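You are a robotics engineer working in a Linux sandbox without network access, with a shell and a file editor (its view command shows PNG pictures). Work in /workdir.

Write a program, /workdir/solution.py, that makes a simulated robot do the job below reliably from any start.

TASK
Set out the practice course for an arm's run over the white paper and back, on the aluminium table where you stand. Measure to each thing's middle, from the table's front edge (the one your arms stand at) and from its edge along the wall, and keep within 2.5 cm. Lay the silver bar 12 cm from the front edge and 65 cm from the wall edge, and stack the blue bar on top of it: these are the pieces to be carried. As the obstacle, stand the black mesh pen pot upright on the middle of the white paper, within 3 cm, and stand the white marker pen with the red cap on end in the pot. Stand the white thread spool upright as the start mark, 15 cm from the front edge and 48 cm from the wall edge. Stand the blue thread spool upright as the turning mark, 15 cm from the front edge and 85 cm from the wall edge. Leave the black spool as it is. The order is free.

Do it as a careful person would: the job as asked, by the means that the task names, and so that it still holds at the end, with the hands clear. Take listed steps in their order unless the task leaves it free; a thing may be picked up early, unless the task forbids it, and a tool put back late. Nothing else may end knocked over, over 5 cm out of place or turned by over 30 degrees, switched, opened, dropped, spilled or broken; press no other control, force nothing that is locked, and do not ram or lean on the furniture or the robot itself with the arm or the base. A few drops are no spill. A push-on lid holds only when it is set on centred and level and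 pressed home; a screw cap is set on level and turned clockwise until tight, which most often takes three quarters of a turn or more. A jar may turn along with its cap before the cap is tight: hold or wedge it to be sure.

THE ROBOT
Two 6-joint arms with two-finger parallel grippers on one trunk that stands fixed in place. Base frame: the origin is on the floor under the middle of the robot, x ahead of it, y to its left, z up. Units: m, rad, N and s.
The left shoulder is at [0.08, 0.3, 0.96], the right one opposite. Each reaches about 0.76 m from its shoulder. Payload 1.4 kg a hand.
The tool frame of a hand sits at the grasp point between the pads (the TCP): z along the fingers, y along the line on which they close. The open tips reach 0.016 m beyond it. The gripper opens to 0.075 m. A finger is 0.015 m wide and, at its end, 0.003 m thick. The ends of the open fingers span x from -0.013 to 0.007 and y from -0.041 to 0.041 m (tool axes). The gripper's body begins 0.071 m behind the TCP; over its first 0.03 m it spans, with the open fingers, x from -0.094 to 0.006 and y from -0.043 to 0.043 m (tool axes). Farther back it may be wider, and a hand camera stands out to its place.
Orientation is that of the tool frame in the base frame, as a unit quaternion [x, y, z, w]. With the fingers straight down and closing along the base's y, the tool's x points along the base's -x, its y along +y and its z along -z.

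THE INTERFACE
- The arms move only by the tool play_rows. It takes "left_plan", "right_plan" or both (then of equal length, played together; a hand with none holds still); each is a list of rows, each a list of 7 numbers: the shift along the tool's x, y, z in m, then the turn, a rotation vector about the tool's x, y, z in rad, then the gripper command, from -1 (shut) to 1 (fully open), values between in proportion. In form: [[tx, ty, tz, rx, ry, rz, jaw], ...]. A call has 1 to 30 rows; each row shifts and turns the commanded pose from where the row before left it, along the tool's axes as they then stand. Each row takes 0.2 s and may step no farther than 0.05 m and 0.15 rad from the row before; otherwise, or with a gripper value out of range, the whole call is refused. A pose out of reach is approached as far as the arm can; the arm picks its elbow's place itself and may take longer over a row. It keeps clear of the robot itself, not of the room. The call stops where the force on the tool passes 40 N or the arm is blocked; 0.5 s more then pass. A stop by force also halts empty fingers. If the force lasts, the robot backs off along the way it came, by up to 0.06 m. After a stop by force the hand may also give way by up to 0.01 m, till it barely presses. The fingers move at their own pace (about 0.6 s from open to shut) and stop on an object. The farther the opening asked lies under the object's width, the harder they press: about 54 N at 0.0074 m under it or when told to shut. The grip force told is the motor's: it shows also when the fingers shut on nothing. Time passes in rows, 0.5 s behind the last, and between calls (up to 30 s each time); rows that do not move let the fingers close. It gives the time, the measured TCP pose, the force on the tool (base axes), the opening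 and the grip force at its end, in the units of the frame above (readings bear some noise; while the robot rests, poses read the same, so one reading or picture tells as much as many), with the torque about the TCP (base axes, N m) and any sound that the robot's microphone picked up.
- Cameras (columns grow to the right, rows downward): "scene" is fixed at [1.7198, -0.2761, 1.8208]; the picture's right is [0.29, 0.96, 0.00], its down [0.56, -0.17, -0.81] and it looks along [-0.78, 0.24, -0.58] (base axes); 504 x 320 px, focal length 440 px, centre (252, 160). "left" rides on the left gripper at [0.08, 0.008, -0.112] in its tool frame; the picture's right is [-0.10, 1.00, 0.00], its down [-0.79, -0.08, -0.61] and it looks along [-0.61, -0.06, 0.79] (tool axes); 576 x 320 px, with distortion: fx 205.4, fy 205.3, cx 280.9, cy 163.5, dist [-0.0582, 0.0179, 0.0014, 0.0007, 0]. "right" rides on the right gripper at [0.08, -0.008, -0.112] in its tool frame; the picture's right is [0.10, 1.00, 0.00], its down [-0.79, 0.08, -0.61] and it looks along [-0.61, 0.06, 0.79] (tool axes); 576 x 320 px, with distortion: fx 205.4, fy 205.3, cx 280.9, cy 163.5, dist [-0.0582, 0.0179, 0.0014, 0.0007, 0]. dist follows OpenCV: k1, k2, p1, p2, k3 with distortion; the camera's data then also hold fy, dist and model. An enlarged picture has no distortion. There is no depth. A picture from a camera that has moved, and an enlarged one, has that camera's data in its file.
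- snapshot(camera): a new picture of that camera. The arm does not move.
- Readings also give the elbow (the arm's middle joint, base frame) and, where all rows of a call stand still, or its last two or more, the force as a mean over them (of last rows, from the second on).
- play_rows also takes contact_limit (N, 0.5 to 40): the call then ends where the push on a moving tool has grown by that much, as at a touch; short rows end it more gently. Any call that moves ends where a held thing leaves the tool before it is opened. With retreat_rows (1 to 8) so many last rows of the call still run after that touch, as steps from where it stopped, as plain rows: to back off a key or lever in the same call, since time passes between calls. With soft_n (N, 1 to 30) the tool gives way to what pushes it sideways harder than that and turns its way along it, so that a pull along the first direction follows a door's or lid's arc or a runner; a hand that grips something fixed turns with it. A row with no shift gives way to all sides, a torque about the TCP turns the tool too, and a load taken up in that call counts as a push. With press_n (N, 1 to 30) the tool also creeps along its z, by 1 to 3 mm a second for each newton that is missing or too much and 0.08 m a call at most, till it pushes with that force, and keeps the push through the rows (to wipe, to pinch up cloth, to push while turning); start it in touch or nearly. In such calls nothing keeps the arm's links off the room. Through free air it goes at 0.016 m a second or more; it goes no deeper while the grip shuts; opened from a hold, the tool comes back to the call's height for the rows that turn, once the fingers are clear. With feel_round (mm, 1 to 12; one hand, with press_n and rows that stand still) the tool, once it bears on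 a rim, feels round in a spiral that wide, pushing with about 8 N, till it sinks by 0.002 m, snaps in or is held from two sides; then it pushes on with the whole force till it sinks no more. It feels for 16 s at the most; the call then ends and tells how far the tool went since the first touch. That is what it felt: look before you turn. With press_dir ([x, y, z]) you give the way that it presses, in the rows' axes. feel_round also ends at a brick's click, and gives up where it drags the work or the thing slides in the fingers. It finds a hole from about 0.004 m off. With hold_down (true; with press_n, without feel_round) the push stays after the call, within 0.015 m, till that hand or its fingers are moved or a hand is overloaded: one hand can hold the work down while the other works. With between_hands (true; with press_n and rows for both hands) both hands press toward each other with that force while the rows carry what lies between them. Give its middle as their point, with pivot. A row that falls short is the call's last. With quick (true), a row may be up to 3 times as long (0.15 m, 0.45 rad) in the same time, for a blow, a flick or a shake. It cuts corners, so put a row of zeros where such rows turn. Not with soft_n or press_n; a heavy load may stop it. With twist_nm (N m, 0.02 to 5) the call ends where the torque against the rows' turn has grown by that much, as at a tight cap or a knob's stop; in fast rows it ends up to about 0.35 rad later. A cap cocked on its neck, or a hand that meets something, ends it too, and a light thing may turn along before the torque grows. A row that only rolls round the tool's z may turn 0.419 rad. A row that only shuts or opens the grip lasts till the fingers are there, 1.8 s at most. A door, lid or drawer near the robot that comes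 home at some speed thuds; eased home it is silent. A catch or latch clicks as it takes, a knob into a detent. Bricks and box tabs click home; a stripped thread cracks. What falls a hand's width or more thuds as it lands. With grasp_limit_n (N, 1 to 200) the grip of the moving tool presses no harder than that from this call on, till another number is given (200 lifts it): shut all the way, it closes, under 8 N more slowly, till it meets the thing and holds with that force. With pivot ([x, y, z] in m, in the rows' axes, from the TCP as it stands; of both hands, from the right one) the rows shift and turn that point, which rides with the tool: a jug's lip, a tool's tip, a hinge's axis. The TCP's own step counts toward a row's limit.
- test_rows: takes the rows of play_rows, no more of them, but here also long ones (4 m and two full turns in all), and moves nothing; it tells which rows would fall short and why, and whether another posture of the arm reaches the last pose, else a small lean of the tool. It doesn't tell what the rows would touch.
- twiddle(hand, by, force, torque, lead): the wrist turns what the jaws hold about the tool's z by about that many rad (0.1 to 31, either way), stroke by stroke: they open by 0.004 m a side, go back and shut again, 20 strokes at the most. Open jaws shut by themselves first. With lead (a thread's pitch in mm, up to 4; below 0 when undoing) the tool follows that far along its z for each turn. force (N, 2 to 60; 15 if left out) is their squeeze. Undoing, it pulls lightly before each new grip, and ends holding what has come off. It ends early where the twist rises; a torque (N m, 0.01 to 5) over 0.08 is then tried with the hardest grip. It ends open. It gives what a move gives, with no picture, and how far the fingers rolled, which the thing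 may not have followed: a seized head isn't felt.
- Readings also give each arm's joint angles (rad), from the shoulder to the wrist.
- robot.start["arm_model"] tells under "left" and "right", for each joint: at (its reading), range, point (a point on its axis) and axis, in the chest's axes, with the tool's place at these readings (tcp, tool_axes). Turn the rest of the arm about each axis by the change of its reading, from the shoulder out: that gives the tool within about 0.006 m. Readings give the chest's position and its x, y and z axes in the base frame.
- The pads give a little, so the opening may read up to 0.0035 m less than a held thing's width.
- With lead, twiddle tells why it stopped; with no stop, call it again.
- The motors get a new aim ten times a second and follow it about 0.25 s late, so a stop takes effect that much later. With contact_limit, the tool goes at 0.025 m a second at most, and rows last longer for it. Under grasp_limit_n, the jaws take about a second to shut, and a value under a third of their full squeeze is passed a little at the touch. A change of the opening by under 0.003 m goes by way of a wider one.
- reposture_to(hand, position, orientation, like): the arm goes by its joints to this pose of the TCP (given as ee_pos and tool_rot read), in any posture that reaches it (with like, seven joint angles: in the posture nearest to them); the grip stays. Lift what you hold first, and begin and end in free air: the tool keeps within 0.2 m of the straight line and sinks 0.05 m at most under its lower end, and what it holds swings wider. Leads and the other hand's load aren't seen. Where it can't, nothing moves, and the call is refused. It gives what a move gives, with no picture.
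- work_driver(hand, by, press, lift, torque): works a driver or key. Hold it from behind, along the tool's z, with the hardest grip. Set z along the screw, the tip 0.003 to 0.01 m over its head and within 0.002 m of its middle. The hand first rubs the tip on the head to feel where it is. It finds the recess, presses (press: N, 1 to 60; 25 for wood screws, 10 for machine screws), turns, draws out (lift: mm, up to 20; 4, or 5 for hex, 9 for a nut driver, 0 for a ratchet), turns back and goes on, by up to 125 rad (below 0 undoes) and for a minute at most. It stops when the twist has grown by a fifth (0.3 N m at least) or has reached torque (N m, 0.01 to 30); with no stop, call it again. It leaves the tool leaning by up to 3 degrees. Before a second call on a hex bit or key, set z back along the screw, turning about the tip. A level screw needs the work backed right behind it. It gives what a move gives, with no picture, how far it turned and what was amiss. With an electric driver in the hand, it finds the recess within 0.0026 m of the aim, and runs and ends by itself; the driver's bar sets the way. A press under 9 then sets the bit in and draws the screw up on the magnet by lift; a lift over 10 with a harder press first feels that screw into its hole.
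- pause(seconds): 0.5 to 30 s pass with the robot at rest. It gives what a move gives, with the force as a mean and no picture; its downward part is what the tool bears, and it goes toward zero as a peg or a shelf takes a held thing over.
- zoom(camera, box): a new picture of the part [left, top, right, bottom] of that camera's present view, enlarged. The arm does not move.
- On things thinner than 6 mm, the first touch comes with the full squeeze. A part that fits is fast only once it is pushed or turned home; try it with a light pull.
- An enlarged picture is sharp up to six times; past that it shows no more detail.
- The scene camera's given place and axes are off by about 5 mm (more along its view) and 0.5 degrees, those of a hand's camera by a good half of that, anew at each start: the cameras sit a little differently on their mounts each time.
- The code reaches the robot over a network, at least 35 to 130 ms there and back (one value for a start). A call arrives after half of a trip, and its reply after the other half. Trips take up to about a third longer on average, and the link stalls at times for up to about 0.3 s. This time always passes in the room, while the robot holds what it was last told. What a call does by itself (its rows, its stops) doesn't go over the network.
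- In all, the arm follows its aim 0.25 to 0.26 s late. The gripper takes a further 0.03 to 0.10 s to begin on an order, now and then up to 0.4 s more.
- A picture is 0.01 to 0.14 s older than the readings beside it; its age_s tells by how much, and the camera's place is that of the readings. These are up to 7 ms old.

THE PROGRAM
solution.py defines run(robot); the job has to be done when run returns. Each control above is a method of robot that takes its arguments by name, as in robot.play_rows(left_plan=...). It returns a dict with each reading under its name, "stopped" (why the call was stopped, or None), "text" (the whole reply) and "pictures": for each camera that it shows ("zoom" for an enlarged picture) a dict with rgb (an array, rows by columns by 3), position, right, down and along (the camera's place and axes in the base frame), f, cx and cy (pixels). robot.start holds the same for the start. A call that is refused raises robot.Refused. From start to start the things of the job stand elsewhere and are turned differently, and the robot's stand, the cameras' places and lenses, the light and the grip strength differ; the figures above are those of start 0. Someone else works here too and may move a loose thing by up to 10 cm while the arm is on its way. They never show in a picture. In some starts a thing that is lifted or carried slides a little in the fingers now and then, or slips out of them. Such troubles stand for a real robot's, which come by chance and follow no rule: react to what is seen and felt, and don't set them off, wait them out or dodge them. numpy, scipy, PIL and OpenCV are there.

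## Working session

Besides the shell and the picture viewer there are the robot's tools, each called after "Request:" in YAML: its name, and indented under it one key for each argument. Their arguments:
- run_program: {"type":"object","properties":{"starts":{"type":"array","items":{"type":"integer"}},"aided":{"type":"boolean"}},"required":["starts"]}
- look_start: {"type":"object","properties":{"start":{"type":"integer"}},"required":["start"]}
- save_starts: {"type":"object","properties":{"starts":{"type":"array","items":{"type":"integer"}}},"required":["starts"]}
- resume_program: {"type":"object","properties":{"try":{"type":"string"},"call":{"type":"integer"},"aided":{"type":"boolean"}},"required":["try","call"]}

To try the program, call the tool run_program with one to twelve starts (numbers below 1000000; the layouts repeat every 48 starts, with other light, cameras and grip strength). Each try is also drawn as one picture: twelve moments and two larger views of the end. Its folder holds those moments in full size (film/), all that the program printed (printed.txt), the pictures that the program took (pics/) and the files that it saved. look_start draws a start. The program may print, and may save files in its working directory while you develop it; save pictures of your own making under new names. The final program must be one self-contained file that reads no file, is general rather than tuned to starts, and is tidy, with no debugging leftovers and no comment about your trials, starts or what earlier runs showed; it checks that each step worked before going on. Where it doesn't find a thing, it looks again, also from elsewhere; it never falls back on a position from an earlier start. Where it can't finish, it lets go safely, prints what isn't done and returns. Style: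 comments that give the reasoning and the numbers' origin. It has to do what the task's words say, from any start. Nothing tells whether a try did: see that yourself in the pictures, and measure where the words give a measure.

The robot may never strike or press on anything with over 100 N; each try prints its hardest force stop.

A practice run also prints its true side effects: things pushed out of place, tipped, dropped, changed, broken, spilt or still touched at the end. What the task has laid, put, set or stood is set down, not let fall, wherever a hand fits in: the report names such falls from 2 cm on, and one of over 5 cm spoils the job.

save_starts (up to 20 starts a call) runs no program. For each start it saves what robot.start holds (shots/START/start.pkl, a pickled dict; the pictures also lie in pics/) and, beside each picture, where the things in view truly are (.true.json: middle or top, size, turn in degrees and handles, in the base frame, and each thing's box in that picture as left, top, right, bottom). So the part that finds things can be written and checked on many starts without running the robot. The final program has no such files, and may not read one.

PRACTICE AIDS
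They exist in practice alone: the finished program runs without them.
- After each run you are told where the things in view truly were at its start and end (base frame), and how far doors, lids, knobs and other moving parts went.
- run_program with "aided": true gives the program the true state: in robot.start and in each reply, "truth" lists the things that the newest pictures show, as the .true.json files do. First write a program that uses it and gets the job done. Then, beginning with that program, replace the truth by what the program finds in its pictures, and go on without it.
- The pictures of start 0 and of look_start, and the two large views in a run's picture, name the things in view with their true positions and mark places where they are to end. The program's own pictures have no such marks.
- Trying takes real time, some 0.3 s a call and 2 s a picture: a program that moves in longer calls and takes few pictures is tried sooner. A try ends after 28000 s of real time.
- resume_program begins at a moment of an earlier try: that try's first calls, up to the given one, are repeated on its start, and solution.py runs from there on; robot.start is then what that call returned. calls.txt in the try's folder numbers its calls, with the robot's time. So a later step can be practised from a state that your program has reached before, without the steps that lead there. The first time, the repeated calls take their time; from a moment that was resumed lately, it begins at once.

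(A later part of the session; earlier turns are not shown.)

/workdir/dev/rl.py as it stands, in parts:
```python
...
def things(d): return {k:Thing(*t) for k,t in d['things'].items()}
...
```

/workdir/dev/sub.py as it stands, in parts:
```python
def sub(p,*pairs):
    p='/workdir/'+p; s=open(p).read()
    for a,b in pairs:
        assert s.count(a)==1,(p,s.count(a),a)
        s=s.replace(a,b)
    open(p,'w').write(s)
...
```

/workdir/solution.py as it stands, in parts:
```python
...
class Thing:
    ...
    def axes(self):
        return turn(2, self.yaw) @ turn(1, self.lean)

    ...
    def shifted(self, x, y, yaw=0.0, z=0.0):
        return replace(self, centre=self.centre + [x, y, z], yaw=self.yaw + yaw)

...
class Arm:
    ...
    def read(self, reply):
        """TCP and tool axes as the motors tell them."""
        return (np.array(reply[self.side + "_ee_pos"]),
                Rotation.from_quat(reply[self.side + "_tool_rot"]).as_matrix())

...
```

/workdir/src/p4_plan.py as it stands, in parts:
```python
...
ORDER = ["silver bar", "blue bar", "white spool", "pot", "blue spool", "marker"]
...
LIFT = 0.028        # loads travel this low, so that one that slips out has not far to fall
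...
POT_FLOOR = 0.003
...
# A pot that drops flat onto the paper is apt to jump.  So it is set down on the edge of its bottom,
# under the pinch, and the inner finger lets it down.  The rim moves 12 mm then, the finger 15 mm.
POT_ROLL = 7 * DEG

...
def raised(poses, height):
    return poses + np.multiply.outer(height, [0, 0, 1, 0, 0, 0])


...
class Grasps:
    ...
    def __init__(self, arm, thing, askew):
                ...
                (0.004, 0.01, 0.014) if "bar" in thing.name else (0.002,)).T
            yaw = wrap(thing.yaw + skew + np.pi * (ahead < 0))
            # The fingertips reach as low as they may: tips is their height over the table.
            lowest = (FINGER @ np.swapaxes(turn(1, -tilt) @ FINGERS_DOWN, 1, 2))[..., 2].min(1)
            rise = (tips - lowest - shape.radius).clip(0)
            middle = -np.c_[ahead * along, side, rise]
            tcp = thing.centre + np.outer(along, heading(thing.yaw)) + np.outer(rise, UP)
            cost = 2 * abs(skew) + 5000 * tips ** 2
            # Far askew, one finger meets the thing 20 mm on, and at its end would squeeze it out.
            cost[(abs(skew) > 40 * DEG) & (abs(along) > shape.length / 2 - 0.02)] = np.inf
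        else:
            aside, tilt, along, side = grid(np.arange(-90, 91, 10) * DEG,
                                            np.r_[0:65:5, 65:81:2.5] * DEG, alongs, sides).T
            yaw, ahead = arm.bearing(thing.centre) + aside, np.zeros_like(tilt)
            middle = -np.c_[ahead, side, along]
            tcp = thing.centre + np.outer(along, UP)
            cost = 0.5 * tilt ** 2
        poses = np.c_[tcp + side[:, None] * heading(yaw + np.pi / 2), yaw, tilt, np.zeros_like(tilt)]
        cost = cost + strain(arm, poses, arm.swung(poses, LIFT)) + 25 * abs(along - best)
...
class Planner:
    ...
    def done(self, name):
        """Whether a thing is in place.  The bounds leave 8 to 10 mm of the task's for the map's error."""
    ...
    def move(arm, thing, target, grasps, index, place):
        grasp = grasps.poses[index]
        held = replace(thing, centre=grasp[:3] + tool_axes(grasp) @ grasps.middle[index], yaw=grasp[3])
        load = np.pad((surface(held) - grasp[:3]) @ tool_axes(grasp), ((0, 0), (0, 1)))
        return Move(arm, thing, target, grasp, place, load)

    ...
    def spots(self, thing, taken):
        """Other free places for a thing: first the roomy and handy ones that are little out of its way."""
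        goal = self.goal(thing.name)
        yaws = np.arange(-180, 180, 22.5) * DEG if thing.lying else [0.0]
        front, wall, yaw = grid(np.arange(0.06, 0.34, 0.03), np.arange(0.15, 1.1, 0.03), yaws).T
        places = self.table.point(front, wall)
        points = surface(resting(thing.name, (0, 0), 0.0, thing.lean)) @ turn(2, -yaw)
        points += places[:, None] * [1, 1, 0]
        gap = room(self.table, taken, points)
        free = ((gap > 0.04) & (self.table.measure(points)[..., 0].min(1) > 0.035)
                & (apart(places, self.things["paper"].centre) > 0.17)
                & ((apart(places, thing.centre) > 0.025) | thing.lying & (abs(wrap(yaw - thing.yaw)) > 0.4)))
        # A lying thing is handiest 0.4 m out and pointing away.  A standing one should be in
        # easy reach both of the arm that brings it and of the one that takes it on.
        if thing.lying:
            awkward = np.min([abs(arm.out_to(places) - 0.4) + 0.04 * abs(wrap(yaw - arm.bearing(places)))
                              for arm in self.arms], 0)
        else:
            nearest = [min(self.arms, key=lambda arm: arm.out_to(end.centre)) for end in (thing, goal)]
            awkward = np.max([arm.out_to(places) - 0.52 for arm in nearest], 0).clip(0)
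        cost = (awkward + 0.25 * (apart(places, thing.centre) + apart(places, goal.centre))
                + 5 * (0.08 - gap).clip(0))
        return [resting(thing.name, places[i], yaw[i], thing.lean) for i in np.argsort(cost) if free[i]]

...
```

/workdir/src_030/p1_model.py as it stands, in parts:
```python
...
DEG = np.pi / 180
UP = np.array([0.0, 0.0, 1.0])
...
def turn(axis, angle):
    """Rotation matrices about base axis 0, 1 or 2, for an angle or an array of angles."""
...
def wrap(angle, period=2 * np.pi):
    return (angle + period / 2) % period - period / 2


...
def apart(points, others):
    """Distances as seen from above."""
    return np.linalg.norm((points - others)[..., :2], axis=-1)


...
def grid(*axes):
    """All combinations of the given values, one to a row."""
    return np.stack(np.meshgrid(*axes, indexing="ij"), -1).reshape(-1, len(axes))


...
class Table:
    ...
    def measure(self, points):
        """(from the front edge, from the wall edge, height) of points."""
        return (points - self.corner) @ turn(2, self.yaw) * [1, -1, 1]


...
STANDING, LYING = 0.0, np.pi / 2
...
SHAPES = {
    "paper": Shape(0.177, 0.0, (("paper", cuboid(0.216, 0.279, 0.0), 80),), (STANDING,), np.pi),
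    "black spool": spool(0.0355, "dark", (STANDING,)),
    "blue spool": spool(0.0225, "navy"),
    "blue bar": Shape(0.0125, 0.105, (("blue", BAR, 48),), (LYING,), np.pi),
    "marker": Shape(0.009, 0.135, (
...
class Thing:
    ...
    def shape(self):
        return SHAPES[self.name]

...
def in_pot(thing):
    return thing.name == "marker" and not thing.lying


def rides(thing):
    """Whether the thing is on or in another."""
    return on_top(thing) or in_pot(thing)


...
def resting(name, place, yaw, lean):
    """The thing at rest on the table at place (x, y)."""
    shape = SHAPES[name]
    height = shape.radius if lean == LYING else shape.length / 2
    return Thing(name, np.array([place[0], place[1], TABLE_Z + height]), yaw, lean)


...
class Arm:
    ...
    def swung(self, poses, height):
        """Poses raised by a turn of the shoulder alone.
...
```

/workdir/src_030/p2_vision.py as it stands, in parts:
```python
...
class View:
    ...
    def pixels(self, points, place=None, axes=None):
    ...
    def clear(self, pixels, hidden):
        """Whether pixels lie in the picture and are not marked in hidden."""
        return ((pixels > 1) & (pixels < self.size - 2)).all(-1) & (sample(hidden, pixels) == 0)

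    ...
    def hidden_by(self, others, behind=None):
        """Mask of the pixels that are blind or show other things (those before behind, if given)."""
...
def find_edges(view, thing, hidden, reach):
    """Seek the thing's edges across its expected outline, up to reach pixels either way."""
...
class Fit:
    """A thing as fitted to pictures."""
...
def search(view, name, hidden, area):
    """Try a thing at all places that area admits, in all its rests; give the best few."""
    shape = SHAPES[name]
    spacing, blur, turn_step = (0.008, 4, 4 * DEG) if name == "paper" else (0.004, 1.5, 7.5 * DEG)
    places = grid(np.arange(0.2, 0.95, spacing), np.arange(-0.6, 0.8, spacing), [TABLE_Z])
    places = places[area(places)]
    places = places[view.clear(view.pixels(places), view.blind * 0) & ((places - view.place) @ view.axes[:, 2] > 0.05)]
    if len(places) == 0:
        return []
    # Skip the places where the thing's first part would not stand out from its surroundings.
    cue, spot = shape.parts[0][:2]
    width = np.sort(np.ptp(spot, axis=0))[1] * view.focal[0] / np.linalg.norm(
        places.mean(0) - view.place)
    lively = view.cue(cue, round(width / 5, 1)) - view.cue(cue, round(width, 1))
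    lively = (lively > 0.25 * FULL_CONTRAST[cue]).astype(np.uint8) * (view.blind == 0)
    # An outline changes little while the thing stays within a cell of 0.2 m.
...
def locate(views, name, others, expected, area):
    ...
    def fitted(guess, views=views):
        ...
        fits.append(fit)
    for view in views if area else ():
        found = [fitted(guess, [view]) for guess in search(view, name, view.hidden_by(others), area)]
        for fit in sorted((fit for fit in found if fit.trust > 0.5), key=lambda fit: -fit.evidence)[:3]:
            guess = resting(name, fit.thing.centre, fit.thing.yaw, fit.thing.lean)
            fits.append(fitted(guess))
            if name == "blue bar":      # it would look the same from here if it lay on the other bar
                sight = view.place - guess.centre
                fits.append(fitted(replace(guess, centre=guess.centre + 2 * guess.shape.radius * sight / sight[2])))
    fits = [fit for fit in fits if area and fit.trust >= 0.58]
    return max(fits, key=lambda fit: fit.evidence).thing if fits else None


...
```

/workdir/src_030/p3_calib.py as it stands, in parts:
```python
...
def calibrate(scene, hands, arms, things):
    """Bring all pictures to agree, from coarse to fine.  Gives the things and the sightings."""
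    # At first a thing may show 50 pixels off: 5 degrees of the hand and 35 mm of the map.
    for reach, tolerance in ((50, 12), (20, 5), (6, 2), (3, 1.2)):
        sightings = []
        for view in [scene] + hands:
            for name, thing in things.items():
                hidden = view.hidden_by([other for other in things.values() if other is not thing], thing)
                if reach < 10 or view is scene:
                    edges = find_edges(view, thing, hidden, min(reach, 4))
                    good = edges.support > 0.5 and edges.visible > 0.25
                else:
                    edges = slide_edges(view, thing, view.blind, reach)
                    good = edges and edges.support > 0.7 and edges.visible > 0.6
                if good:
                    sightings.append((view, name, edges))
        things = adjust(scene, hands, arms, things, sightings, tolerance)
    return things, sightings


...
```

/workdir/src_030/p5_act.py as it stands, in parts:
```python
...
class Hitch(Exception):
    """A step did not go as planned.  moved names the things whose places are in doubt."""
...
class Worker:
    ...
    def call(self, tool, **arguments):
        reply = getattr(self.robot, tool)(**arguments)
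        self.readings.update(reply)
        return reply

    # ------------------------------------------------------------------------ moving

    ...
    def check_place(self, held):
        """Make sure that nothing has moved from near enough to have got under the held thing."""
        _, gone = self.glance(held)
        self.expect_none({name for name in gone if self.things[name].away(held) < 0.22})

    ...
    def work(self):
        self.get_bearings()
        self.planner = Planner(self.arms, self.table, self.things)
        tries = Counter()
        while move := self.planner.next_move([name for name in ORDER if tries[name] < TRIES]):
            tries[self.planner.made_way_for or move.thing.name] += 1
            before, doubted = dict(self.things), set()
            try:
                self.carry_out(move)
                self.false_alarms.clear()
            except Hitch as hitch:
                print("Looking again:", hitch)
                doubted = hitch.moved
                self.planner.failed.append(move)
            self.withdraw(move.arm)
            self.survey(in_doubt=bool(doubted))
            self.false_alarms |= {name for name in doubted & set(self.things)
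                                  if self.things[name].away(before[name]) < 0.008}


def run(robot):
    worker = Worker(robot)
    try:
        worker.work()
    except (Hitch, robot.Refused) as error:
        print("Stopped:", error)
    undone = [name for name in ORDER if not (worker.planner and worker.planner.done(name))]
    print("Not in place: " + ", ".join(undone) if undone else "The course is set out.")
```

```bash
cd /workdir; python3 - <<'EOF'
import sys; sys.path.insert(0,'dev')
from sub import *
sub('src/p4_plan.py',
('''            # Far askew, one finger meets the thing 20 mm on, and at its end would squeeze it out.
            cost[(abs(skew) > 40 * DEG) & (abs(along) > shape.length / 2 - 0.02)] = np.inf
''','''            if thing.name == "marker":      # far askew a finger meets it 20 mm on: not at its round end
                cost[(abs(skew) > 40 * DEG) & (abs(along) > shape.length / 2 - 0.02)] = np.inf
'''))
EOF
(L=1 python3 dev/mc.py 106 > /tmp/a.txt &) ; L=1 D=1 python3 dev/mc.py 122 139 171 192 | cut -c1-300; cut -c1-300 /tmp/a.txt
```

```text
122 ok 10 3s [0.362 0.794]  :: L:mam*(0.09,0.36,45) t10 sk30 | L:sib t53 | !blue bar(0.34,0.45,98) | L:blb*(0.09,0.54,-180) t58 sk45 | L:blb t20 | L:whs t25 | R:pop*(0.12,0.81) t45 | L:pop t55 | R:bls t25 | L:mam t15
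139 ok 9 1s [0.312 0.644]  :: !marker(0.14,0.62,93) | L:mam*(0.15,0.36,0) t0 sk-15 | R:sib t53 | L:blb*(0.12,0.51,157) t40 sk45 | L:blb t25 | L:whs t30 | R:pop t55 | R:bls t15 | L:mam t15
171 FAIL 6 2s [0.362 0.744] silver bar(0.44,0.69,2) blue bar(0.32,0.41,-39) :: L:mam*(0.09,0.36,45) t20 | !silver bar(0.44,0.69,2) | L:whs t35 | L:pop t70 | R:bls t20 | L:mam t10
192 FAIL 7 3s [0.362 0.794] blue bar(0.34,0.42,-84) :: L:mam*(0.09,0.36,45) t45 sk15 | L:sib t53 | L:whs t25 | !pot(0.23,0.81) | L:pop t60 | R:bls t25 | L:mam t15
106 FAIL 6 4s [0.312 0.794] blue bar(0.34,0.36,-63) :: L:mam*(0.12,0.33,-22) t-10 sk30 | L:sib t45 | L:whs t20 | L:pop t50 | R:bls t20 | L:mam t10
```

```bash
cd /workdir; python3 - <<'EOF'
import sys; sys.path.insert(0,'dev')
from sub import *
sub('src/p2_vision.py',
('''    places = places[view.clear(view.pixels(places), view.blind * 0) & ((places - view.place) @ view.axes[:, 2] > 0.05)]
''','''    places = places[(places - view.place) @ view.axes[:, 2] > 0.05]
    places = places[view.clear(view.pixels(places), np.zeros_like(view.blind))]
'''),
('''                fits.append(fitted(replace(guess, centre=guess.centre + 2 * guess.shape.radius * sight / sight[2])))
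''','''                x, y, z = 2 * guess.shape.radius * sight / sight[2]
                fits.append(fitted(guess.shifted(x, y, z=z)))
'''))
sub('src/p4_plan.py',
('''# under the pinch, and the inner finger lets it down.  The rim moves 12 mm then, the finger 15 mm.
''','''# under the pinch, and the inner finger lets it down: the rim has 12 mm to go, the finger 15 mm.
'''),
('''            if thing.name == "marker":      # far askew a finger meets it 20 mm on: not at its round end
                cost[''','''            if thing.name == "marker":
                # Far askew, a finger meets it up to 20 mm on, and at its end would squeeze it out.
                cost['''))
sub('src/p5_act.py',
('''        reply = getattr(self.robot, tool)(**arguments)
''','''        try:
            reply = getattr(self.robot, tool)(**arguments)
        except self.robot.Refused as refusal:
            raise Hitch(f"{tool} was refused: {refusal}") from refusal
'''),
('''    except (Hitch, robot.Refused) as error:
        print("Stopped:", error)
''','''    except Hitch as hitch:
        print("Stopped:", hitch)
'''))
EOF
./build.sh final; python3 -m pyflakes solution.py 2>&1 | head; awk 'length>105{print FNR": "length": "$0}' solution.py; python3 - <<'EOF'
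import ast,re
s=open('/workdir/solution.py').read(); t=ast.parse(s)
names=[n.name for n in ast.walk(t) if isinstance(n,(ast.FunctionDef,ast.ClassDef))]+[x.id for n in t.body if isinstance(n,ast.Assign) for g in n.targets for x in ast.walk(g) if isinstance(x,ast.Name)]+[a.asname or a.name for n in t.body if isinstance(n,(ast.Import,ast.ImportFrom)) for a in n.names]
print([n for n in names if len(re.findall(r'\b'+re.escape(n)+r'\b',s))<2])
print([l for l in s.splitlines() if re.search(r'\b(start \d|trial|earlier run|debug|truth)\b',l)])
EOF
```

```text
1811 solution.py
python3.13: No module named pyflakes
639: 106:     return Fit(thing, sum(edges.support * edges.visible for edges in found) / max(visible, 1e-6), visible)
699: 109:                                for other in others if "paper" not in (name, other.name) and not rides(other))
729: 109:     for yaw, lean, aside in grid(np.arange(0, 360, 10) * DEG, np.arange(5, 36, 6) * DEG, (-0.012, 0, 0.012)):
751: 108: ARM_SPREAD = np.r_[np.array([0.5, 0.6, 1.3, 2.0, 1.5, 2.5]) * DEG, [0.03] * 3, [0.3 * DEG] * 3, [0.003] * 3]
824: 106:                 hidden = view.hidden_by([other for other in things.values() if other is not thing], thing)
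963: 106:     """From where a load is lowered to poses.  The marker has to clear the pot's rim even if it slides."""
964: 107:     return raised(poses, LIFT + SHAPES["pot"].length + 0.015) if in_pot(target) else arm.swung(poses, LIFT)
1193: 109:         """The paper creeps a little under the work.  Its middle now, and up to 25 mm back along that way."""
1204: 107:             marker = resting(name, (self.things["pot"] if self.done("pot") else pot).centre, 0.0, STANDING)
1222: 106:         """Whether a thing is in place.  The bounds leave 8 to 10 mm of the task's for the map's error."""
1316: 107:         """Other free places for a thing: first the roomy and handy ones that are little out of its way."""
1326: 109:                 & ((apart(places, thing.centre) > 0.025) | thing.lying & (abs(wrap(yaw - thing.yaw)) > 0.4)))
1589: 107:         self.things.update({name: expected[name] for name in ("paper", "black spool") if name in expected})
1617: 106:         """The names of the things that the scene camera shows where mapped, and of those it misses there.
1654: 107:         shift = seen.centre - thing.centre + (turn(2, twist) - np.eye(3)) @ (move.grasp[:3] - thing.centre)
1737: 109:             self.check_place(replace(move.target, centre=move.target.centre + (move.above - move.place)[:3]))
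[]
[]
```

```bash
cd /workdir; python3 - <<'EOF'
import sys; sys.path.insert(0,'dev')
from sub import *
sub('src/p2_vision.py',
('''    return Fit(thing, sum(edges.support * edges.visible for edges in found) / max(visible, 1e-6), visible)
''','''    supported = sum(edges.support * edges.visible for edges in found)
    return Fit(thing, supported / max(visible, 1e-6), visible)
'''),
('''                               for other in others if "paper" not in (name, other.name) and not rides(other))
''','''                               for other in others
                               if "paper" not in (name, other.name) and not rides(other))
'''),
('''    for yaw, lean, aside in grid(np.arange(0, 360, 10) * DEG, np.arange(5, 36, 6) * DEG, (-0.012, 0, 0.012)):
''','''    for yaw, lean, aside in grid(np.arange(0, 360, 10) * DEG, np.arange(5, 36, 6) * DEG,
                                 (-0.012, 0, 0.012)):
'''))
sub('src/p3_calib.py',
('''ARM_SPREAD = np.r_[np.array([0.5, 0.6, 1.3, 2.0, 1.5, 2.5]) * DEG, [0.03] * 3, [0.3 * DEG] * 3, [0.003] * 3]
''','''ARM_SPREAD = np.r_[np.array([0.5, 0.6, 1.3, 2.0, 1.5, 2.5]) * DEG, [0.03] * 3,
                   [0.3 * DEG] * 3, [0.003] * 3]
'''),
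('''                hidden = view.hidden_by([other for other in things.values() if other is not thing], thing)
                if reach < 10 or view is scene:
                    edges = find_edges(view, thing, hidden, min(reach, 4))
''','''                if reach < 10 or view is scene:
                    others = [other for other in things.values() if other is not thing]
                    edges = find_edges(view, thing, view.hidden_by(others, thing), min(reach, 4))
'''))
sub('src/p4_plan.py',
('''    """From where a load is lowered to poses.  The marker has to clear the pot's rim even if it slides."""
    return raised(poses, LIFT + SHAPES["pot"].length + 0.015) if in_pot(target) else arm.swung(poses, LIFT)
''','''    """From where a load is lowered to poses."""
    if in_pot(target):      # the marker has to clear the rim even if it slides 15 mm in the fingers
        return raised(poses, LIFT + SHAPES["pot"].length + 0.015)
    return arm.swung(poses, LIFT)
'''),
('''        """The paper creeps a little under the work.  Its middle now, and up to 25 mm back along that way."""
''','''        """The paper creeps under the work.  Its middle now, and up to 25 mm back along that way."""
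'''),
('''            marker = resting(name, (self.things["pot"] if self.done("pot") else pot).centre, 0.0, STANDING)
            return replace(marker, centre=marker.centre + POT_FLOOR * UP)
''','''            pot = self.things["pot"] if self.done("pot") else pot
            return resting(name, pot.centre, 0.0, STANDING).shifted(0, 0, z=POT_FLOOR)
'''),
('''        """Whether a thing is in place.  The bounds leave 8 to 10 mm of the task's for the map's error."""
''','''        """Whether a thing is in place, with 8 to 10 mm of the task's bounds kept for the map's error."""
'''),
('''        """Other free places for a thing: first the roomy and handy ones that are little out of its way."""
''','''        """Other free places for a thing: first the roomy, handy ones that are little out of its way."""
'''),
('''        free = ((gap > 0.04) & (self.table.measure(points)[..., 0].min(1) > 0.035)
                & (apart(places, self.things["paper"].centre) > 0.17)
                & ((apart(places, thing.centre) > 0.025) | thing.lying & (abs(wrap(yaw - thing.yaw)) > 0.4)))
''','''        new = (apart(places, thing.centre) > 0.025) | thing.lying & (abs(wrap(yaw - thing.yaw)) > 0.4)
        free = (new & (gap > 0.04) & (self.table.measure(points)[..., 0].min(1) > 0.035)
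                & (apart(places, self.things["paper"].centre) > 0.17))
'''))
sub('src/p5_act.py',
('''        self.things.update({name: expected[name] for name in ("paper", "black spool") if name in expected})
''','''        self.things.update({name: thing for name, thing in expected.items() if name not in ORDER})
'''),
('''        """The names of the things that the scene camera shows where mapped, and of those it misses there.
''','''        """The names of the things that the scene camera shows where mapped, and of those it misses.
'''),
('''        shift = seen.centre - thing.centre + (turn(2, twist) - np.eye(3)) @ (move.grasp[:3] - thing.centre)
''','''        shift = seen.centre + turn(2, twist) @ (move.grasp[:3] - thing.centre) - move.grasp[:3]
'''),
('''            self.check_place(replace(move.target, centre=move.target.centre + (move.above - move.place)[:3]))
''','''            x, y, z = (move.above - move.place)[:3]
            self.check_place(move.target.shifted(x, y, z=z))
'''))
EOF
./build.sh; awk 'length>105{print FILENAME": "FNR": "length}' src/*.py; python3 dev/mc.py 0 3 | cut -c1-200; cp -r src src_031
```

```text
1878 solution.py
0 ok 7 1s [0.362 0.794]  :: L:mam*(0.06,0.33,90) t15 | L:sib t53 | L:blb t53 | L:whs t25 | L:pop t70 | R:bls t25 | L:mam t15
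1 ok 7 1s [0.312 0.644]  :: L:mam*(0.12,0.21,22) t0 sk30 | R:sib t53 | L:blb t25 | L:whs t40 | R:pop t55 | R:bls t15 | L:mam t5
2 ok 9 2s [0.362 0.794]  :: L:mam*(0.09,0.36,45) t25 | L:sib t53 | L:blb*(0.09,0.54,-180) t53 sk-15 | L:blb t15 | L:whs t20 | R:pop*(0.12,0.81) t60 | L:pop t55 | R:bls t25 | L:mam t15
```

Request:
run_program:
  starts: [432,434,436,438,439,441,443,444,447,449,450,452]
  aided: true

```text
start 432: the program ran to its end; ended at 513 s after 453 calls; force stops 0; side effects: none; picture: runs/031_start432/film.png
truly, at the start (base frame, m): raw aluminium bar middle [0.712, 0.091, 0.863], turned -88.0 degrees; aluminium table top top [0.871, 0.146, 0.85], turned -90.0 degrees; finished anodised bar middle [0.688, 0.397, 0.862], turned 64.0 degrees; pen pot middle [0.743, -0.13, 0.899], turned 177.0 degrees; sheet of paper middle [0.718, 0.102, 0.85]; marker pen middle [0.501, 0.274, 0.859], turned -155.0 degrees; part-used thread spool middle [0.464, -0.03, 0.895], turned 70.0 degrees; part-used thread spool middle [0.479, -0.347, 0.895], turned 0.0 degrees; computer plug middle [0.43, -0.55, 0.838], turned -90.0 degrees; thread spool middle [0.647, 0.495, 0.895], turned -90.0 degrees; power lead middle [0.636, -0.551, 0.836]
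truly, at the end (base frame, m): raw aluminium bar middle [0.482, 0.087, 0.862], turned -89.0 degrees; aluminium table top top [0.871, 0.146, 0.85], turned -90.0 degrees; finished anodised bar middle [0.487, 0.084, 0.887], turned 91.0 degrees; pen pot middle [0.726, 0.098, 0.899], turned 168.0 degrees; sheet of paper middle [0.719, 0.093, 0.85]; marker pen middle [0.738, 0.093, 0.918], turned -12.0 degrees; part-used thread spool middle [0.507, 0.259, 0.895], turned 103.0 degrees; part-used thread spool middle [0.507, -0.109, 0.895], turned 30.0 degrees; computer plug middle [0.43, -0.55, 0.838], turned -90.0 degrees
truly, parts that move: main switch turns from 0 (shut) to 90 (open) degrees: 90 at the start, 90 to 90 on the way, 90 at the end; feeder ram slides from 0 (shut) to 124 (open) mm: 0 at the start, 0 to 0 on the way, 0 at the end
The course is set out.

start 434: the program ran to its end; ended at 481 s after 469 calls; force stops 0; side effects: none; picture: runs/031_start434/film.png
truly, at the start (base frame, m): raw aluminium bar middle [0.725, 0.096, 0.863], turned -88.0 degrees; aluminium table top top [0.871, 0.146, 0.85], turned -90.0 degrees; finished anodised bar middle [0.653, 0.359, 0.862], turned -56.0 degrees; pen pot middle [0.611, -0.151, 0.899], turned -7.0 degrees; sheet of paper middle [0.718, 0.102, 0.85]; marker pen middle [0.453, 0.109, 0.859], turned -127.0 degrees; part-used thread spool middle [0.497, -0.02, 0.895], turned 162.0 degrees; part-used thread spool middle [0.575, -0.255, 0.895], turned 141.0 degrees; computer plug middle [0.43, -0.55, 0.838], turned -90.0 degrees; thread spool middle [0.647, 0.495, 0.895], turned -90.0 degrees; power lead middle [0.636, -0.551, 0.836]; keyboard lead middle [0.674, -0.603, 0.82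]
truly, at the end (base frame, m): raw aluminium bar middle [0.48, 0.097, 0.862], turned -88.0 degrees; aluminium table top top [0.871, 0.146, 0.85], turned -90.0 degrees; finished anodised bar middle [0.48, 0.096, 0.887], turned -89.0 degrees; pen pot middle [0.715, 0.113, 0.899], turned -1.0 degrees; sheet of paper middle [0.717, 0.117, 0.85]; marker pen middle [0.728, 0.109, 0.919], turned -11.0 degrees; part-used thread spool middle [0.507, 0.266, 0.895], turned -168.0 degrees; part-used thread spool middle [0.508, -0.103, 0.895], turned 160.0 degrees; computer plug middle [0.43, -0.55, 0.838], turned -90.0 degrees
truly, parts that move: main switch turns from 0 (shut) to 90 (open) degrees: 90 at the start, 90 to 90 on the way, 90 at the end; feeder ram slides from 0 (shut) to 124 (open) mm: 0 at the start, 0 to 0 on the way, 0 at the end
The course is set out.

start 436: the program ran to its end; ended at 513 s after 433 calls; force stops 0; side effects: none; picture: runs/031_start436/film.png
truly, at the start (base frame, m): raw aluminium bar middle [0.679, 0.007, 0.863], turned -87.0 degrees; aluminium table top top [0.822, 0.046, 0.85], turned -90.0 degrees; finished anodised bar middle [0.558, 0.302, 0.862], turned 63.0 degrees; pen pot middle [0.724, -0.278, 0.899], turned 180.0 degrees; sheet of paper middle [0.668, 0.002, 0.85]; marker pen middle [0.396, 0.226, 0.859], turned -64.0 degrees; part-used thread spool middle [0.409, -0.186, 0.895], turned -156.0 degrees; part-used thread spool middle [0.476, -0.367, 0.895], turned -55.0 degrees; thread spool middle [0.597, 0.395, 0.895], turned -90.0 degrees; computer plug middle [0.38, -0.65, 0.838], turned -90.0 degrees
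truly, at the end (base frame, m): raw aluminium bar middle [0.433, -0.003, 0.862], turned -89.0 degrees; aluminium table top top [0.822, 0.046, 0.85], turned -90.0 degrees; finished anodised bar middle [0.437, -0.005, 0.887], turned 90.0 degrees; pen pot middle [0.675, -0.004, 0.899], turned -155.0 degrees; sheet of paper middle [0.678, -0.012, 0.85]; marker pen middle [0.686, -0.013, 0.919], turned -28.0 degrees; part-used thread spool middle [0.461, 0.164, 0.895], turned -121.0 degrees; part-used thread spool middle [0.459, -0.204, 0.895], turned -33.0 degrees; computer plug middle [0.38, -0.65, 0.838], turned -90.0 degrees
truly, parts that move: main switch turns from 0 (shut) to 90 (open) degrees: 90 at the start, 90 to 90 on the way, 90 at the end; feeder ram slides from 0 (shut) to 124 (open) mm: 0 at the start, 0 to 0 on the way, 0 at the end
The course is set out.

start 438: the program ran to its end; ended at 476 s after 406 calls; force stops 0; side effects: none; picture: runs/031_start438/film.png
truly, at the start (base frame, m): raw aluminium bar middle [0.663, 0.104, 0.863], turned -88.0 degrees; aluminium table top top [0.822, 0.146, 0.85], turned -90.0 degrees; finished anodised bar middle [0.608, 0.304, 0.862], turned 141.0 degrees; pen pot middle [0.681, -0.122, 0.899], turned -6.0 degrees; sheet of paper middle [0.668, 0.102, 0.85]; marker pen middle [0.473, 0.206, 0.859], turned -91.0 degrees; part-used thread spool middle [0.411, -0.128, 0.895], turned 35.0 degrees; part-used thread spool middle [0.467, -0.346, 0.895], turned -102.0 degrees; computer plug middle [0.38, -0.55, 0.838], turned -90.0 degrees; thread spool middle [0.597, 0.495, 0.895], turned -90.0 degrees; power lead middle [0.586, -0.551, 0.836]; keyboard lead middle [0.624, -0.603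, 0.82]
truly, at the end (base frame, m): raw aluminium bar middle [0.43, 0.096, 0.862], turned -90.0 degrees; aluminium table top top [0.822, 0.146, 0.85], turned -90.0 degrees; finished anodised bar middle [0.431, 0.097, 0.887], turned 91.0 degrees; pen pot middle [0.678, 0.104, 0.899], turned -12.0 degrees; sheet of paper middle [0.666, 0.089, 0.85]; marker pen middle [0.69, 0.1, 0.919], turned -14.0 degrees; part-used thread spool middle [0.459, 0.266, 0.895], turned 81.0 degrees; part-used thread spool middle [0.459, -0.103, 0.895], turned -70.0 degrees; computer plug middle [0.38, -0.55, 0.838], turned -90.0 degrees; thread spool middle [0.597, 0.495, 0.895], turned -90.0 degrees
truly, parts that move: main switch turns from 0 (shut) to 90 (open) degrees: 90 at the start, 90 to 90 on the way, 90 at the end; feeder ram slides from 0 (shut) to 124 (open) mm: 0 at the start, 0 to 0 on the way, 0 at the end; escape key slides from 0 (shut) to 3 (open) mm: -0 at the start, -0 to -0 on the way, -0 at the end
The course is set out.

start 439: the program ran to its end; ended at 449 s after 390 calls; force stops 0; side effects: none; picture: runs/031_start439/film.png
truly, at the start (base frame, m): raw aluminium bar middle [0.676, 0.11, 0.863], turned -87.0 degrees; aluminium table top top [0.822, 0.146, 0.85], turned -90.0 degrees; finished anodised bar middle [0.628, 0.282, 0.862], turned 67.0 degrees; pen pot middle [0.566, -0.111, 0.899], turned 92.0 degrees; sheet of paper middle [0.668, 0.102, 0.85]; marker pen middle [0.496, 0.325, 0.859], turned 147.0 degrees; part-used thread spool middle [0.417, -0.093, 0.895], turned 95.0 degrees; part-used thread spool middle [0.473, -0.322, 0.895], turned 168.0 degrees; computer plug middle [0.38, -0.55, 0.838], turned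 -90.0 degrees; thread spool middle [0.597, 0.495, 0.895], turned -90.0 degrees; power lead middle [0.586, -0.551, 0.836]; keyboard lead middle [0.624, -0.603, 0.82]
truly, at the end (base frame, m): raw aluminium bar middle [0.43, 0.096, 0.862], turned -90.0 degrees; aluminium table top top [0.822, 0.146, 0.85], turned -90.0 degrees; finished anodised bar middle [0.433, 0.095, 0.887], turned 90.0 degrees; pen pot middle [0.674, 0.11, 0.899], turned 104.0 degrees; sheet of paper middle [0.673, 0.113, 0.85]; marker pen middle [0.679, 0.106, 0.915], turned -14.0 degrees; part-used thread spool middle [0.465, 0.268, 0.895], turned 140.0 degrees; part-used thread spool middle [0.458, -0.102, 0.895], turned -163.0 degrees; computer plug middle [0.38, -0.55, 0.838], turned -90.0 degrees
truly, parts that move: main switch turns from 0 (shut) to 90 (open) degrees: 90 at the start, 90 to 90 on the way, 90 at the end; feeder ram slides from 0 (shut) to 124 (open) mm: 0 at the start, 0 to 0 on the way, 0 at the end
The course is set out.

start 441: the program ran to its end; ended at 397 s after 333 calls; force stops 0; side effects: none; picture: runs/031_start441/film.png
truly, at the start (base frame, m): raw aluminium bar middle [0.669, 0.098, 0.863], turned -87.0 degrees; aluminium table top top [0.822, 0.146, 0.85], turned -90.0 degrees; finished anodised bar middle [0.595, 0.355, 0.862], turned -77.0 degrees; pen pot middle [0.7, -0.131, 0.899], turned 107.0 degrees; sheet of paper middle [0.668, 0.102, 0.85]; marker pen middle [0.483, 0.167, 0.859], turned 19.0 degrees; part-used thread spool middle [0.405, -0.078, 0.895], turned -13.0 degrees; part-used thread spool middle [0.463, -0.167, 0.895], turned -42.0 degrees; thread spool middle [0.597, 0.495, 0.895], turned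 -90.0 degrees; power lead middle [0.586, -0.551, 0.836]; keyboard lead middle [0.624, -0.603, 0.82]
truly, at the end (base frame, m): raw aluminium bar middle [0.438, 0.091, 0.862], turned -88.0 degrees; aluminium table top top [0.822, 0.146, 0.85], turned -90.0 degrees; finished anodised bar middle [0.442, 0.089, 0.887], turned -88.0 degrees; pen pot middle [0.679, 0.104, 0.899], turned 107.0 degrees; sheet of paper middle [0.677, 0.092, 0.85]; marker pen middle [0.689, 0.102, 0.918], turned -16.0 degrees; part-used thread spool middle [0.457, 0.26, 0.895], turned 31.0 degrees; part-used thread spool middle [0.46, -0.107, 0.895], turned -35.0 degrees; computer plug middle [0.38, -0.55, 0.838], turned -90.0 degrees
truly, parts that move: main switch turns from 0 (shut) to 90 (open) degrees: 90 at the start, 90 to 90 on the way, 90 at the end; feeder ram slides from 0 (shut) to 124 (open) mm: 0 at the start, 0 to 0 on the way, 0 at the end
The course is set out.

start 443: the program ran to its end; ended at 504 s after 460 calls; force stops 0; side effects: none; picture: runs/031_start443/film.png
truly, at the start (base frame, m): raw aluminium bar middle [0.668, 0.096, 0.863], turned -87.0 degrees; aluminium table top top [0.822, 0.146, 0.85], turned -90.0 degrees; finished anodised bar middle [0.585, 0.362, 0.862], turned -63.0 degrees; pen pot middle [0.582, -0.187, 0.899], turned -173.0 degrees; sheet of paper middle [0.668, 0.102, 0.85]; marker pen middle [0.431, 0.158, 0.859], turned -162.0 degrees; part-used thread spool middle [0.404, -0.024, 0.895], turned -115.0 degrees; part-used thread spool middle [0.433, -0.249, 0.895], turned 110.0 degrees; computer plug middle [0.38, -0.55, 0.838], turned -90.0 degrees; thread spool middle [0.597, 0.495, 0.895],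 turned -90.0 degrees; main switch middle [0.22, 0.58, 0.748], turned to 90.0 degrees (shut 0.0, open 90.0); power lead middle [0.586, -0.551, 0.836]; keyboard lead middle [0.624, -0.603, 0.82]
truly, at the end (base frame, m): raw aluminium bar middle [0.432, 0.09, 0.862], turned -90.0 degrees; aluminium table top top [0.822, 0.146, 0.85], turned -90.0 degrees; finished anodised bar middle [0.432, 0.088, 0.887], turned -90.0 degrees; pen pot middle [0.675, 0.107, 0.899], turned -156.0 degrees; sheet of paper middle [0.672, 0.11, 0.85]; marker pen middle [0.687, 0.104, 0.919], turned -15.0 degrees; part-used thread spool middle [0.458, 0.262, 0.895], turned -78.0 degrees; part-used thread spool middle [0.458, -0.105, 0.895], turned 128.0 degrees; computer plug middle [0.38, -0.55, 0.838], turned -90.0 degrees; main switch middle [0.22, 0.58, 0.748], turned to 90.0 degrees (shut 0.0, open 90.0)
truly, parts that move: main switch turns from 0 (shut) to 90 (open) degrees: 90 at the start, 90 to 90 on the way, 90 at the end; feeder ram slides from 0 (shut) to 124 (open) mm: 0 at the start, 0 to 0 on the way, 0 at the end
Looking again: the left arm was stopped: stopped in row 3 (left hand): the held thing left the tool; the commanded pose is now the measured one
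The course is set out.

start 444: the program ran to its end; ended at 543 s after 468 calls; force stops 0; side effects: none; picture: runs/031_start444/film.png
truly, at the start (base frame, m): raw aluminium bar middle [0.665, 0.145, 0.863], turned -88.0 degrees; aluminium table top top [0.822, 0.196, 0.85], turned -90.0 degrees; finished anodised bar middle [0.607, 0.39, 0.862], turned -149.0 degrees; pen pot middle [0.594, -0.071, 0.899], turned 177.0 degrees; sheet of paper middle [0.668, 0.152, 0.85]; marker pen middle [0.357, 0.14, 0.859], turned -150.0 degrees; part-used thread spool middle [0.409, 0.024, 0.895], turned -87.0 degrees; part-used thread spool middle [0.454, -0.241, 0.895], turned 74.0 degrees; computer plug middle [0.38, -0.5, 0.838], turned -90.0 degrees; thread spool middle [0.597, 0.545, 0.895], turned -90.0 degrees; power lead middle [0.586, -0.501, 0.836]; keyboard lead middle [0.624, -0.553, 0.82]
truly, at the end (base frame, m): raw aluminium bar middle [0.43, 0.148, 0.862], turned -89.0 degrees; aluminium table top top [0.822, 0.196, 0.85], turned -90.0 degrees; finished anodised bar middle [0.43, 0.148, 0.887], turned -25.0 degrees; pen pot middle [0.667, 0.144, 0.899], turned -152.0 degrees; sheet of paper middle [0.667, 0.144, 0.85]; marker pen middle [0.679, 0.141, 0.919], turned -11.0 degrees; part-used thread spool middle [0.456, 0.319, 0.895], turned -45.0 degrees; part-used thread spool middle [0.457, -0.051, 0.895], turned 97.0 degrees; computer plug middle [0.38, -0.5, 0.838], turned -90.0 degrees
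truly, parts that move: main switch turns from 0 (shut) to 90 (open) degrees: 90 at the start, 90 to 90 on the way, 90 at the end; feeder ram slides from 0 (shut) to 124 (open) mm: 0 at the start, 0 to 0 on the way, 0 at the end
Looking again: the fingers closed to 0.000 m on the blue bar
The course is set out.

start 447: the program ran to its end; ended at 840 s after 720 calls; force stops 0; side effects: none; picture: runs/031_start447/film.png
truly, at the start (base frame, m): raw aluminium bar middle [0.713, 0.159, 0.863], turned -88.0 degrees; aluminium table top top [0.871, 0.196, 0.85], turned -90.0 degrees; finished anodised bar middle [0.592, 0.354, 0.862], turned 115.0 degrees; pen pot middle [0.7, -0.19, 0.899], turned 98.0 degrees; sheet of paper middle [0.718, 0.152, 0.85]; marker pen middle [0.438, 0.321, 0.859], turned 50.0 degrees; part-used thread spool middle [0.499, 0.0, 0.895], turned 166.0 degrees; part-used thread spool middle [0.523, -0.266, 0.895], turned 90.0 degrees; computer plug middle [0.43, -0.5, 0.838], turned -90.0 degrees; power lead middle [0.636, -0.501, 0.836]; thread spool middle [0.647, 0.545, 0.895], turned -90.0 degrees; keyboard lead middle [0.674, -0.553, 0.82]
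truly, at the end (base frame, m): raw aluminium bar middle [0.478, 0.145, 0.862], turned -89.0 degrees; aluminium table top top [0.871, 0.196, 0.85], turned -90.0 degrees; finished anodised bar middle [0.479, 0.143, 0.887], turned 90.0 degrees; pen pot middle [0.724, 0.151, 0.899], turned 169.0 degrees; sheet of paper middle [0.714, 0.148, 0.85]; marker pen middle [0.742, 0.146, 0.921], turned -9.0 degrees; part-used thread spool middle [0.51, 0.317, 0.895], turned -158.0 degrees; part-used thread spool middle [0.506, -0.049, 0.895], turned 114.0 degrees; computer plug middle [0.43, -0.5, 0.838], turned -90.0 degrees; main switch middle [0.27, 0.63, 0.748], turned to 90.0 degrees (shut 0.0, open 90.0)
truly, parts that move: main switch turns from 0 (shut) to 90 (open) degrees: 90 at the start, 90 to 90 on the way, 90 at the end; feeder ram slides from 0 (shut) to 124 (open) mm: 0 at the start, 0 to 0 on the way, 0 at the end
The course is set out.

start 449: the program ran to its end; ended at 482 s after 425 calls; force stops 0; side effects: none; picture: runs/031_start449/film.png
truly, at the start (base frame, m): raw aluminium bar middle [0.716, 0.09, 0.863], turned -88.0 degrees; aluminium table top top [0.871, 0.146, 0.85], turned -90.0 degrees; finished anodised bar middle [0.659, 0.295, 0.862], turned -30.0 degrees; pen pot middle [0.636, -0.196, 0.899], turned -90.0 degrees; sheet of paper middle [0.718, 0.102, 0.85]; marker pen middle [0.49, 0.115, 0.859], turned 42.0 degrees; part-used thread spool middle [0.465, -0.086, 0.895], turned -42.0 degrees; part-used thread spool middle [0.51, -0.259, 0.895], turned 106.0 degrees; computer plug middle [0.43, -0.55, 0.838], turned -90.0 degrees; thread spool middle [0.647, 0.495, 0.895], turned -90.0 degrees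; power lead middle [0.636, -0.551, 0.836]; keyboard lead middle [0.674, -0.603, 0.82]
truly, at the end (base frame, m): raw aluminium bar middle [0.488, 0.094, 0.862], turned -90.0 degrees; aluminium table top top [0.871, 0.146, 0.85], turned -90.0 degrees; finished anodised bar middle [0.489, 0.092, 0.887], turned -89.0 degrees; pen pot middle [0.711, 0.106, 0.899], turned -46.0 degrees; sheet of paper middle [0.698, 0.108, 0.85]; marker pen middle [0.713, 0.103, 0.922], turned -14.0 degrees; part-used thread spool middle [0.514, 0.267, 0.895], turned -3.0 degrees; part-used thread spool middle [0.508, -0.102, 0.895], turned 125.0 degrees; computer plug middle [0.43, -0.55, 0.838], turned -90.0 degrees
truly, parts that move: main switch turns from 0 (shut) to 90 (open) degrees: 90 at the start, 90 to 90 on the way, 90 at the end; feeder ram slides from 0 (shut) to 124 (open) mm: 0 at the start, 0 to 0 on the way, 0 at the end
The course is set out.

start 450: the program ran to its end; ended at 430 s after 388 calls; force stops 0; side effects: none; picture: runs/031_start450/film.png
truly, at the start (base frame, m): raw aluminium bar middle [0.663, 0.093, 0.863], turned -88.0 degrees; aluminium table top top [0.822, 0.146, 0.85], turned -90.0 degrees; finished anodised bar middle [0.621, 0.372, 0.862], turned -28.0 degrees; pen pot middle [0.68, -0.159, 0.899], turned -179.0 degrees; sheet of paper middle [0.668, 0.102, 0.85]; marker pen middle [0.446, 0.161, 0.859], turned 98.0 degrees; part-used thread spool middle [0.413, -0.125, 0.895], turned -22.0 degrees; part-used thread spool middle [0.452, -0.335, 0.895], turned 123.0 degrees; computer plug middle [0.38, -0.55, 0.838], turned -90.0 degrees; thread spool middle [0.597, 0.495, 0.895], turned -90.0 degrees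; power lead middle [0.586, -0.551, 0.836]; keyboard lead middle [0.624, -0.603, 0.82]
truly, at the end (base frame, m): raw aluminium bar middle [0.434, 0.087, 0.862], turned -91.0 degrees; aluminium table top top [0.822, 0.146, 0.85], turned -90.0 degrees; finished anodised bar middle [0.44, 0.083, 0.887], turned -91.0 degrees; pen pot middle [0.676, 0.1, 0.899], turned 180.0 degrees; sheet of paper middle [0.673, 0.089, 0.85]; marker pen middle [0.688, 0.092, 0.919], turned -22.0 degrees; part-used thread spool middle [0.46, 0.261, 0.895], turned 22.0 degrees; part-used thread spool middle [0.459, -0.108, 0.895], turned 154.0 degrees; computer plug middle [0.38, -0.55, 0.838], turned -90.0 degrees
truly, parts that move: main switch turns from 0 (shut) to 90 (open) degrees: 90 at the start, 90 to 90 on the way, 90 at the end; feeder ram slides from 0 (shut) to 124 (open) mm: 0 at the start, 0 to 0 on the way, 0 at the end; escape key slides from 0 (shut) to 3 (open) mm: -0 at the start, -0 to -0 on the way, -0 at the end
The course is set out.

start 452: the program ran to its end; ended at 844 s after 696 calls; force stops 0; side effects: none; picture: runs/031_start452/film.png
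truly, at the start (base frame, m): raw aluminium bar middle [0.709, 0.06, 0.863], turned -87.0 degrees; aluminium table top top [0.871, 0.096, 0.85], turned -90.0 degrees; finished anodised bar middle [0.665, 0.357, 0.862], turned 87.0 degrees; pen pot middle [0.626, -0.286, 0.899], turned 179.0 degrees; sheet of paper middle [0.718, 0.052, 0.85]; marker pen middle [0.503, 0.288, 0.859], turned 141.0 degrees; part-used thread spool middle [0.443, -0.078, 0.895], turned 54.0 degrees; part-used thread spool middle [0.515, -0.22, 0.895], turned -152.0 degrees; thread spool middle [0.647, 0.445, 0.895], turned -90.0 degrees; computer plug middle [0.43, -0.6, 0.838], turned -90.0 degrees; power lead middle [0.636, -0.601, 0.836]
truly, at the end (base frame, m): raw aluminium bar middle [0.477, 0.049, 0.862], turned -89.0 degrees; aluminium table top top [0.871, 0.096, 0.85], turned -90.0 degrees; finished anodised bar middle [0.477, 0.052, 0.887], turned 91.0 degrees; pen pot middle [0.725, 0.051, 0.899], turned 178.0 degrees; sheet of paper middle [0.715, 0.044, 0.85]; marker pen middle [0.737, 0.044, 0.919], turned -17.0 degrees; part-used thread spool middle [0.509, 0.219, 0.895], turned 63.0 degrees; part-used thread spool middle [0.51, -0.153, 0.895], turned -145.0 degrees; computer plug middle [0.43, -0.6, 0.838], turned -90.0 degrees
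truly, parts that move: main switch turns from 0 (shut) to 90 (open) degrees: 90 at the start, 90 to 90 on the way, 90 at the end; feeder ram slides from 0 (shut) to 124 (open) mm: 0 at the start, 0 to 0 on the way, 0 at the end
Looking again: the blue bar slipped out
Looking again: no longer where it was: silver bar
The course is set out.
```

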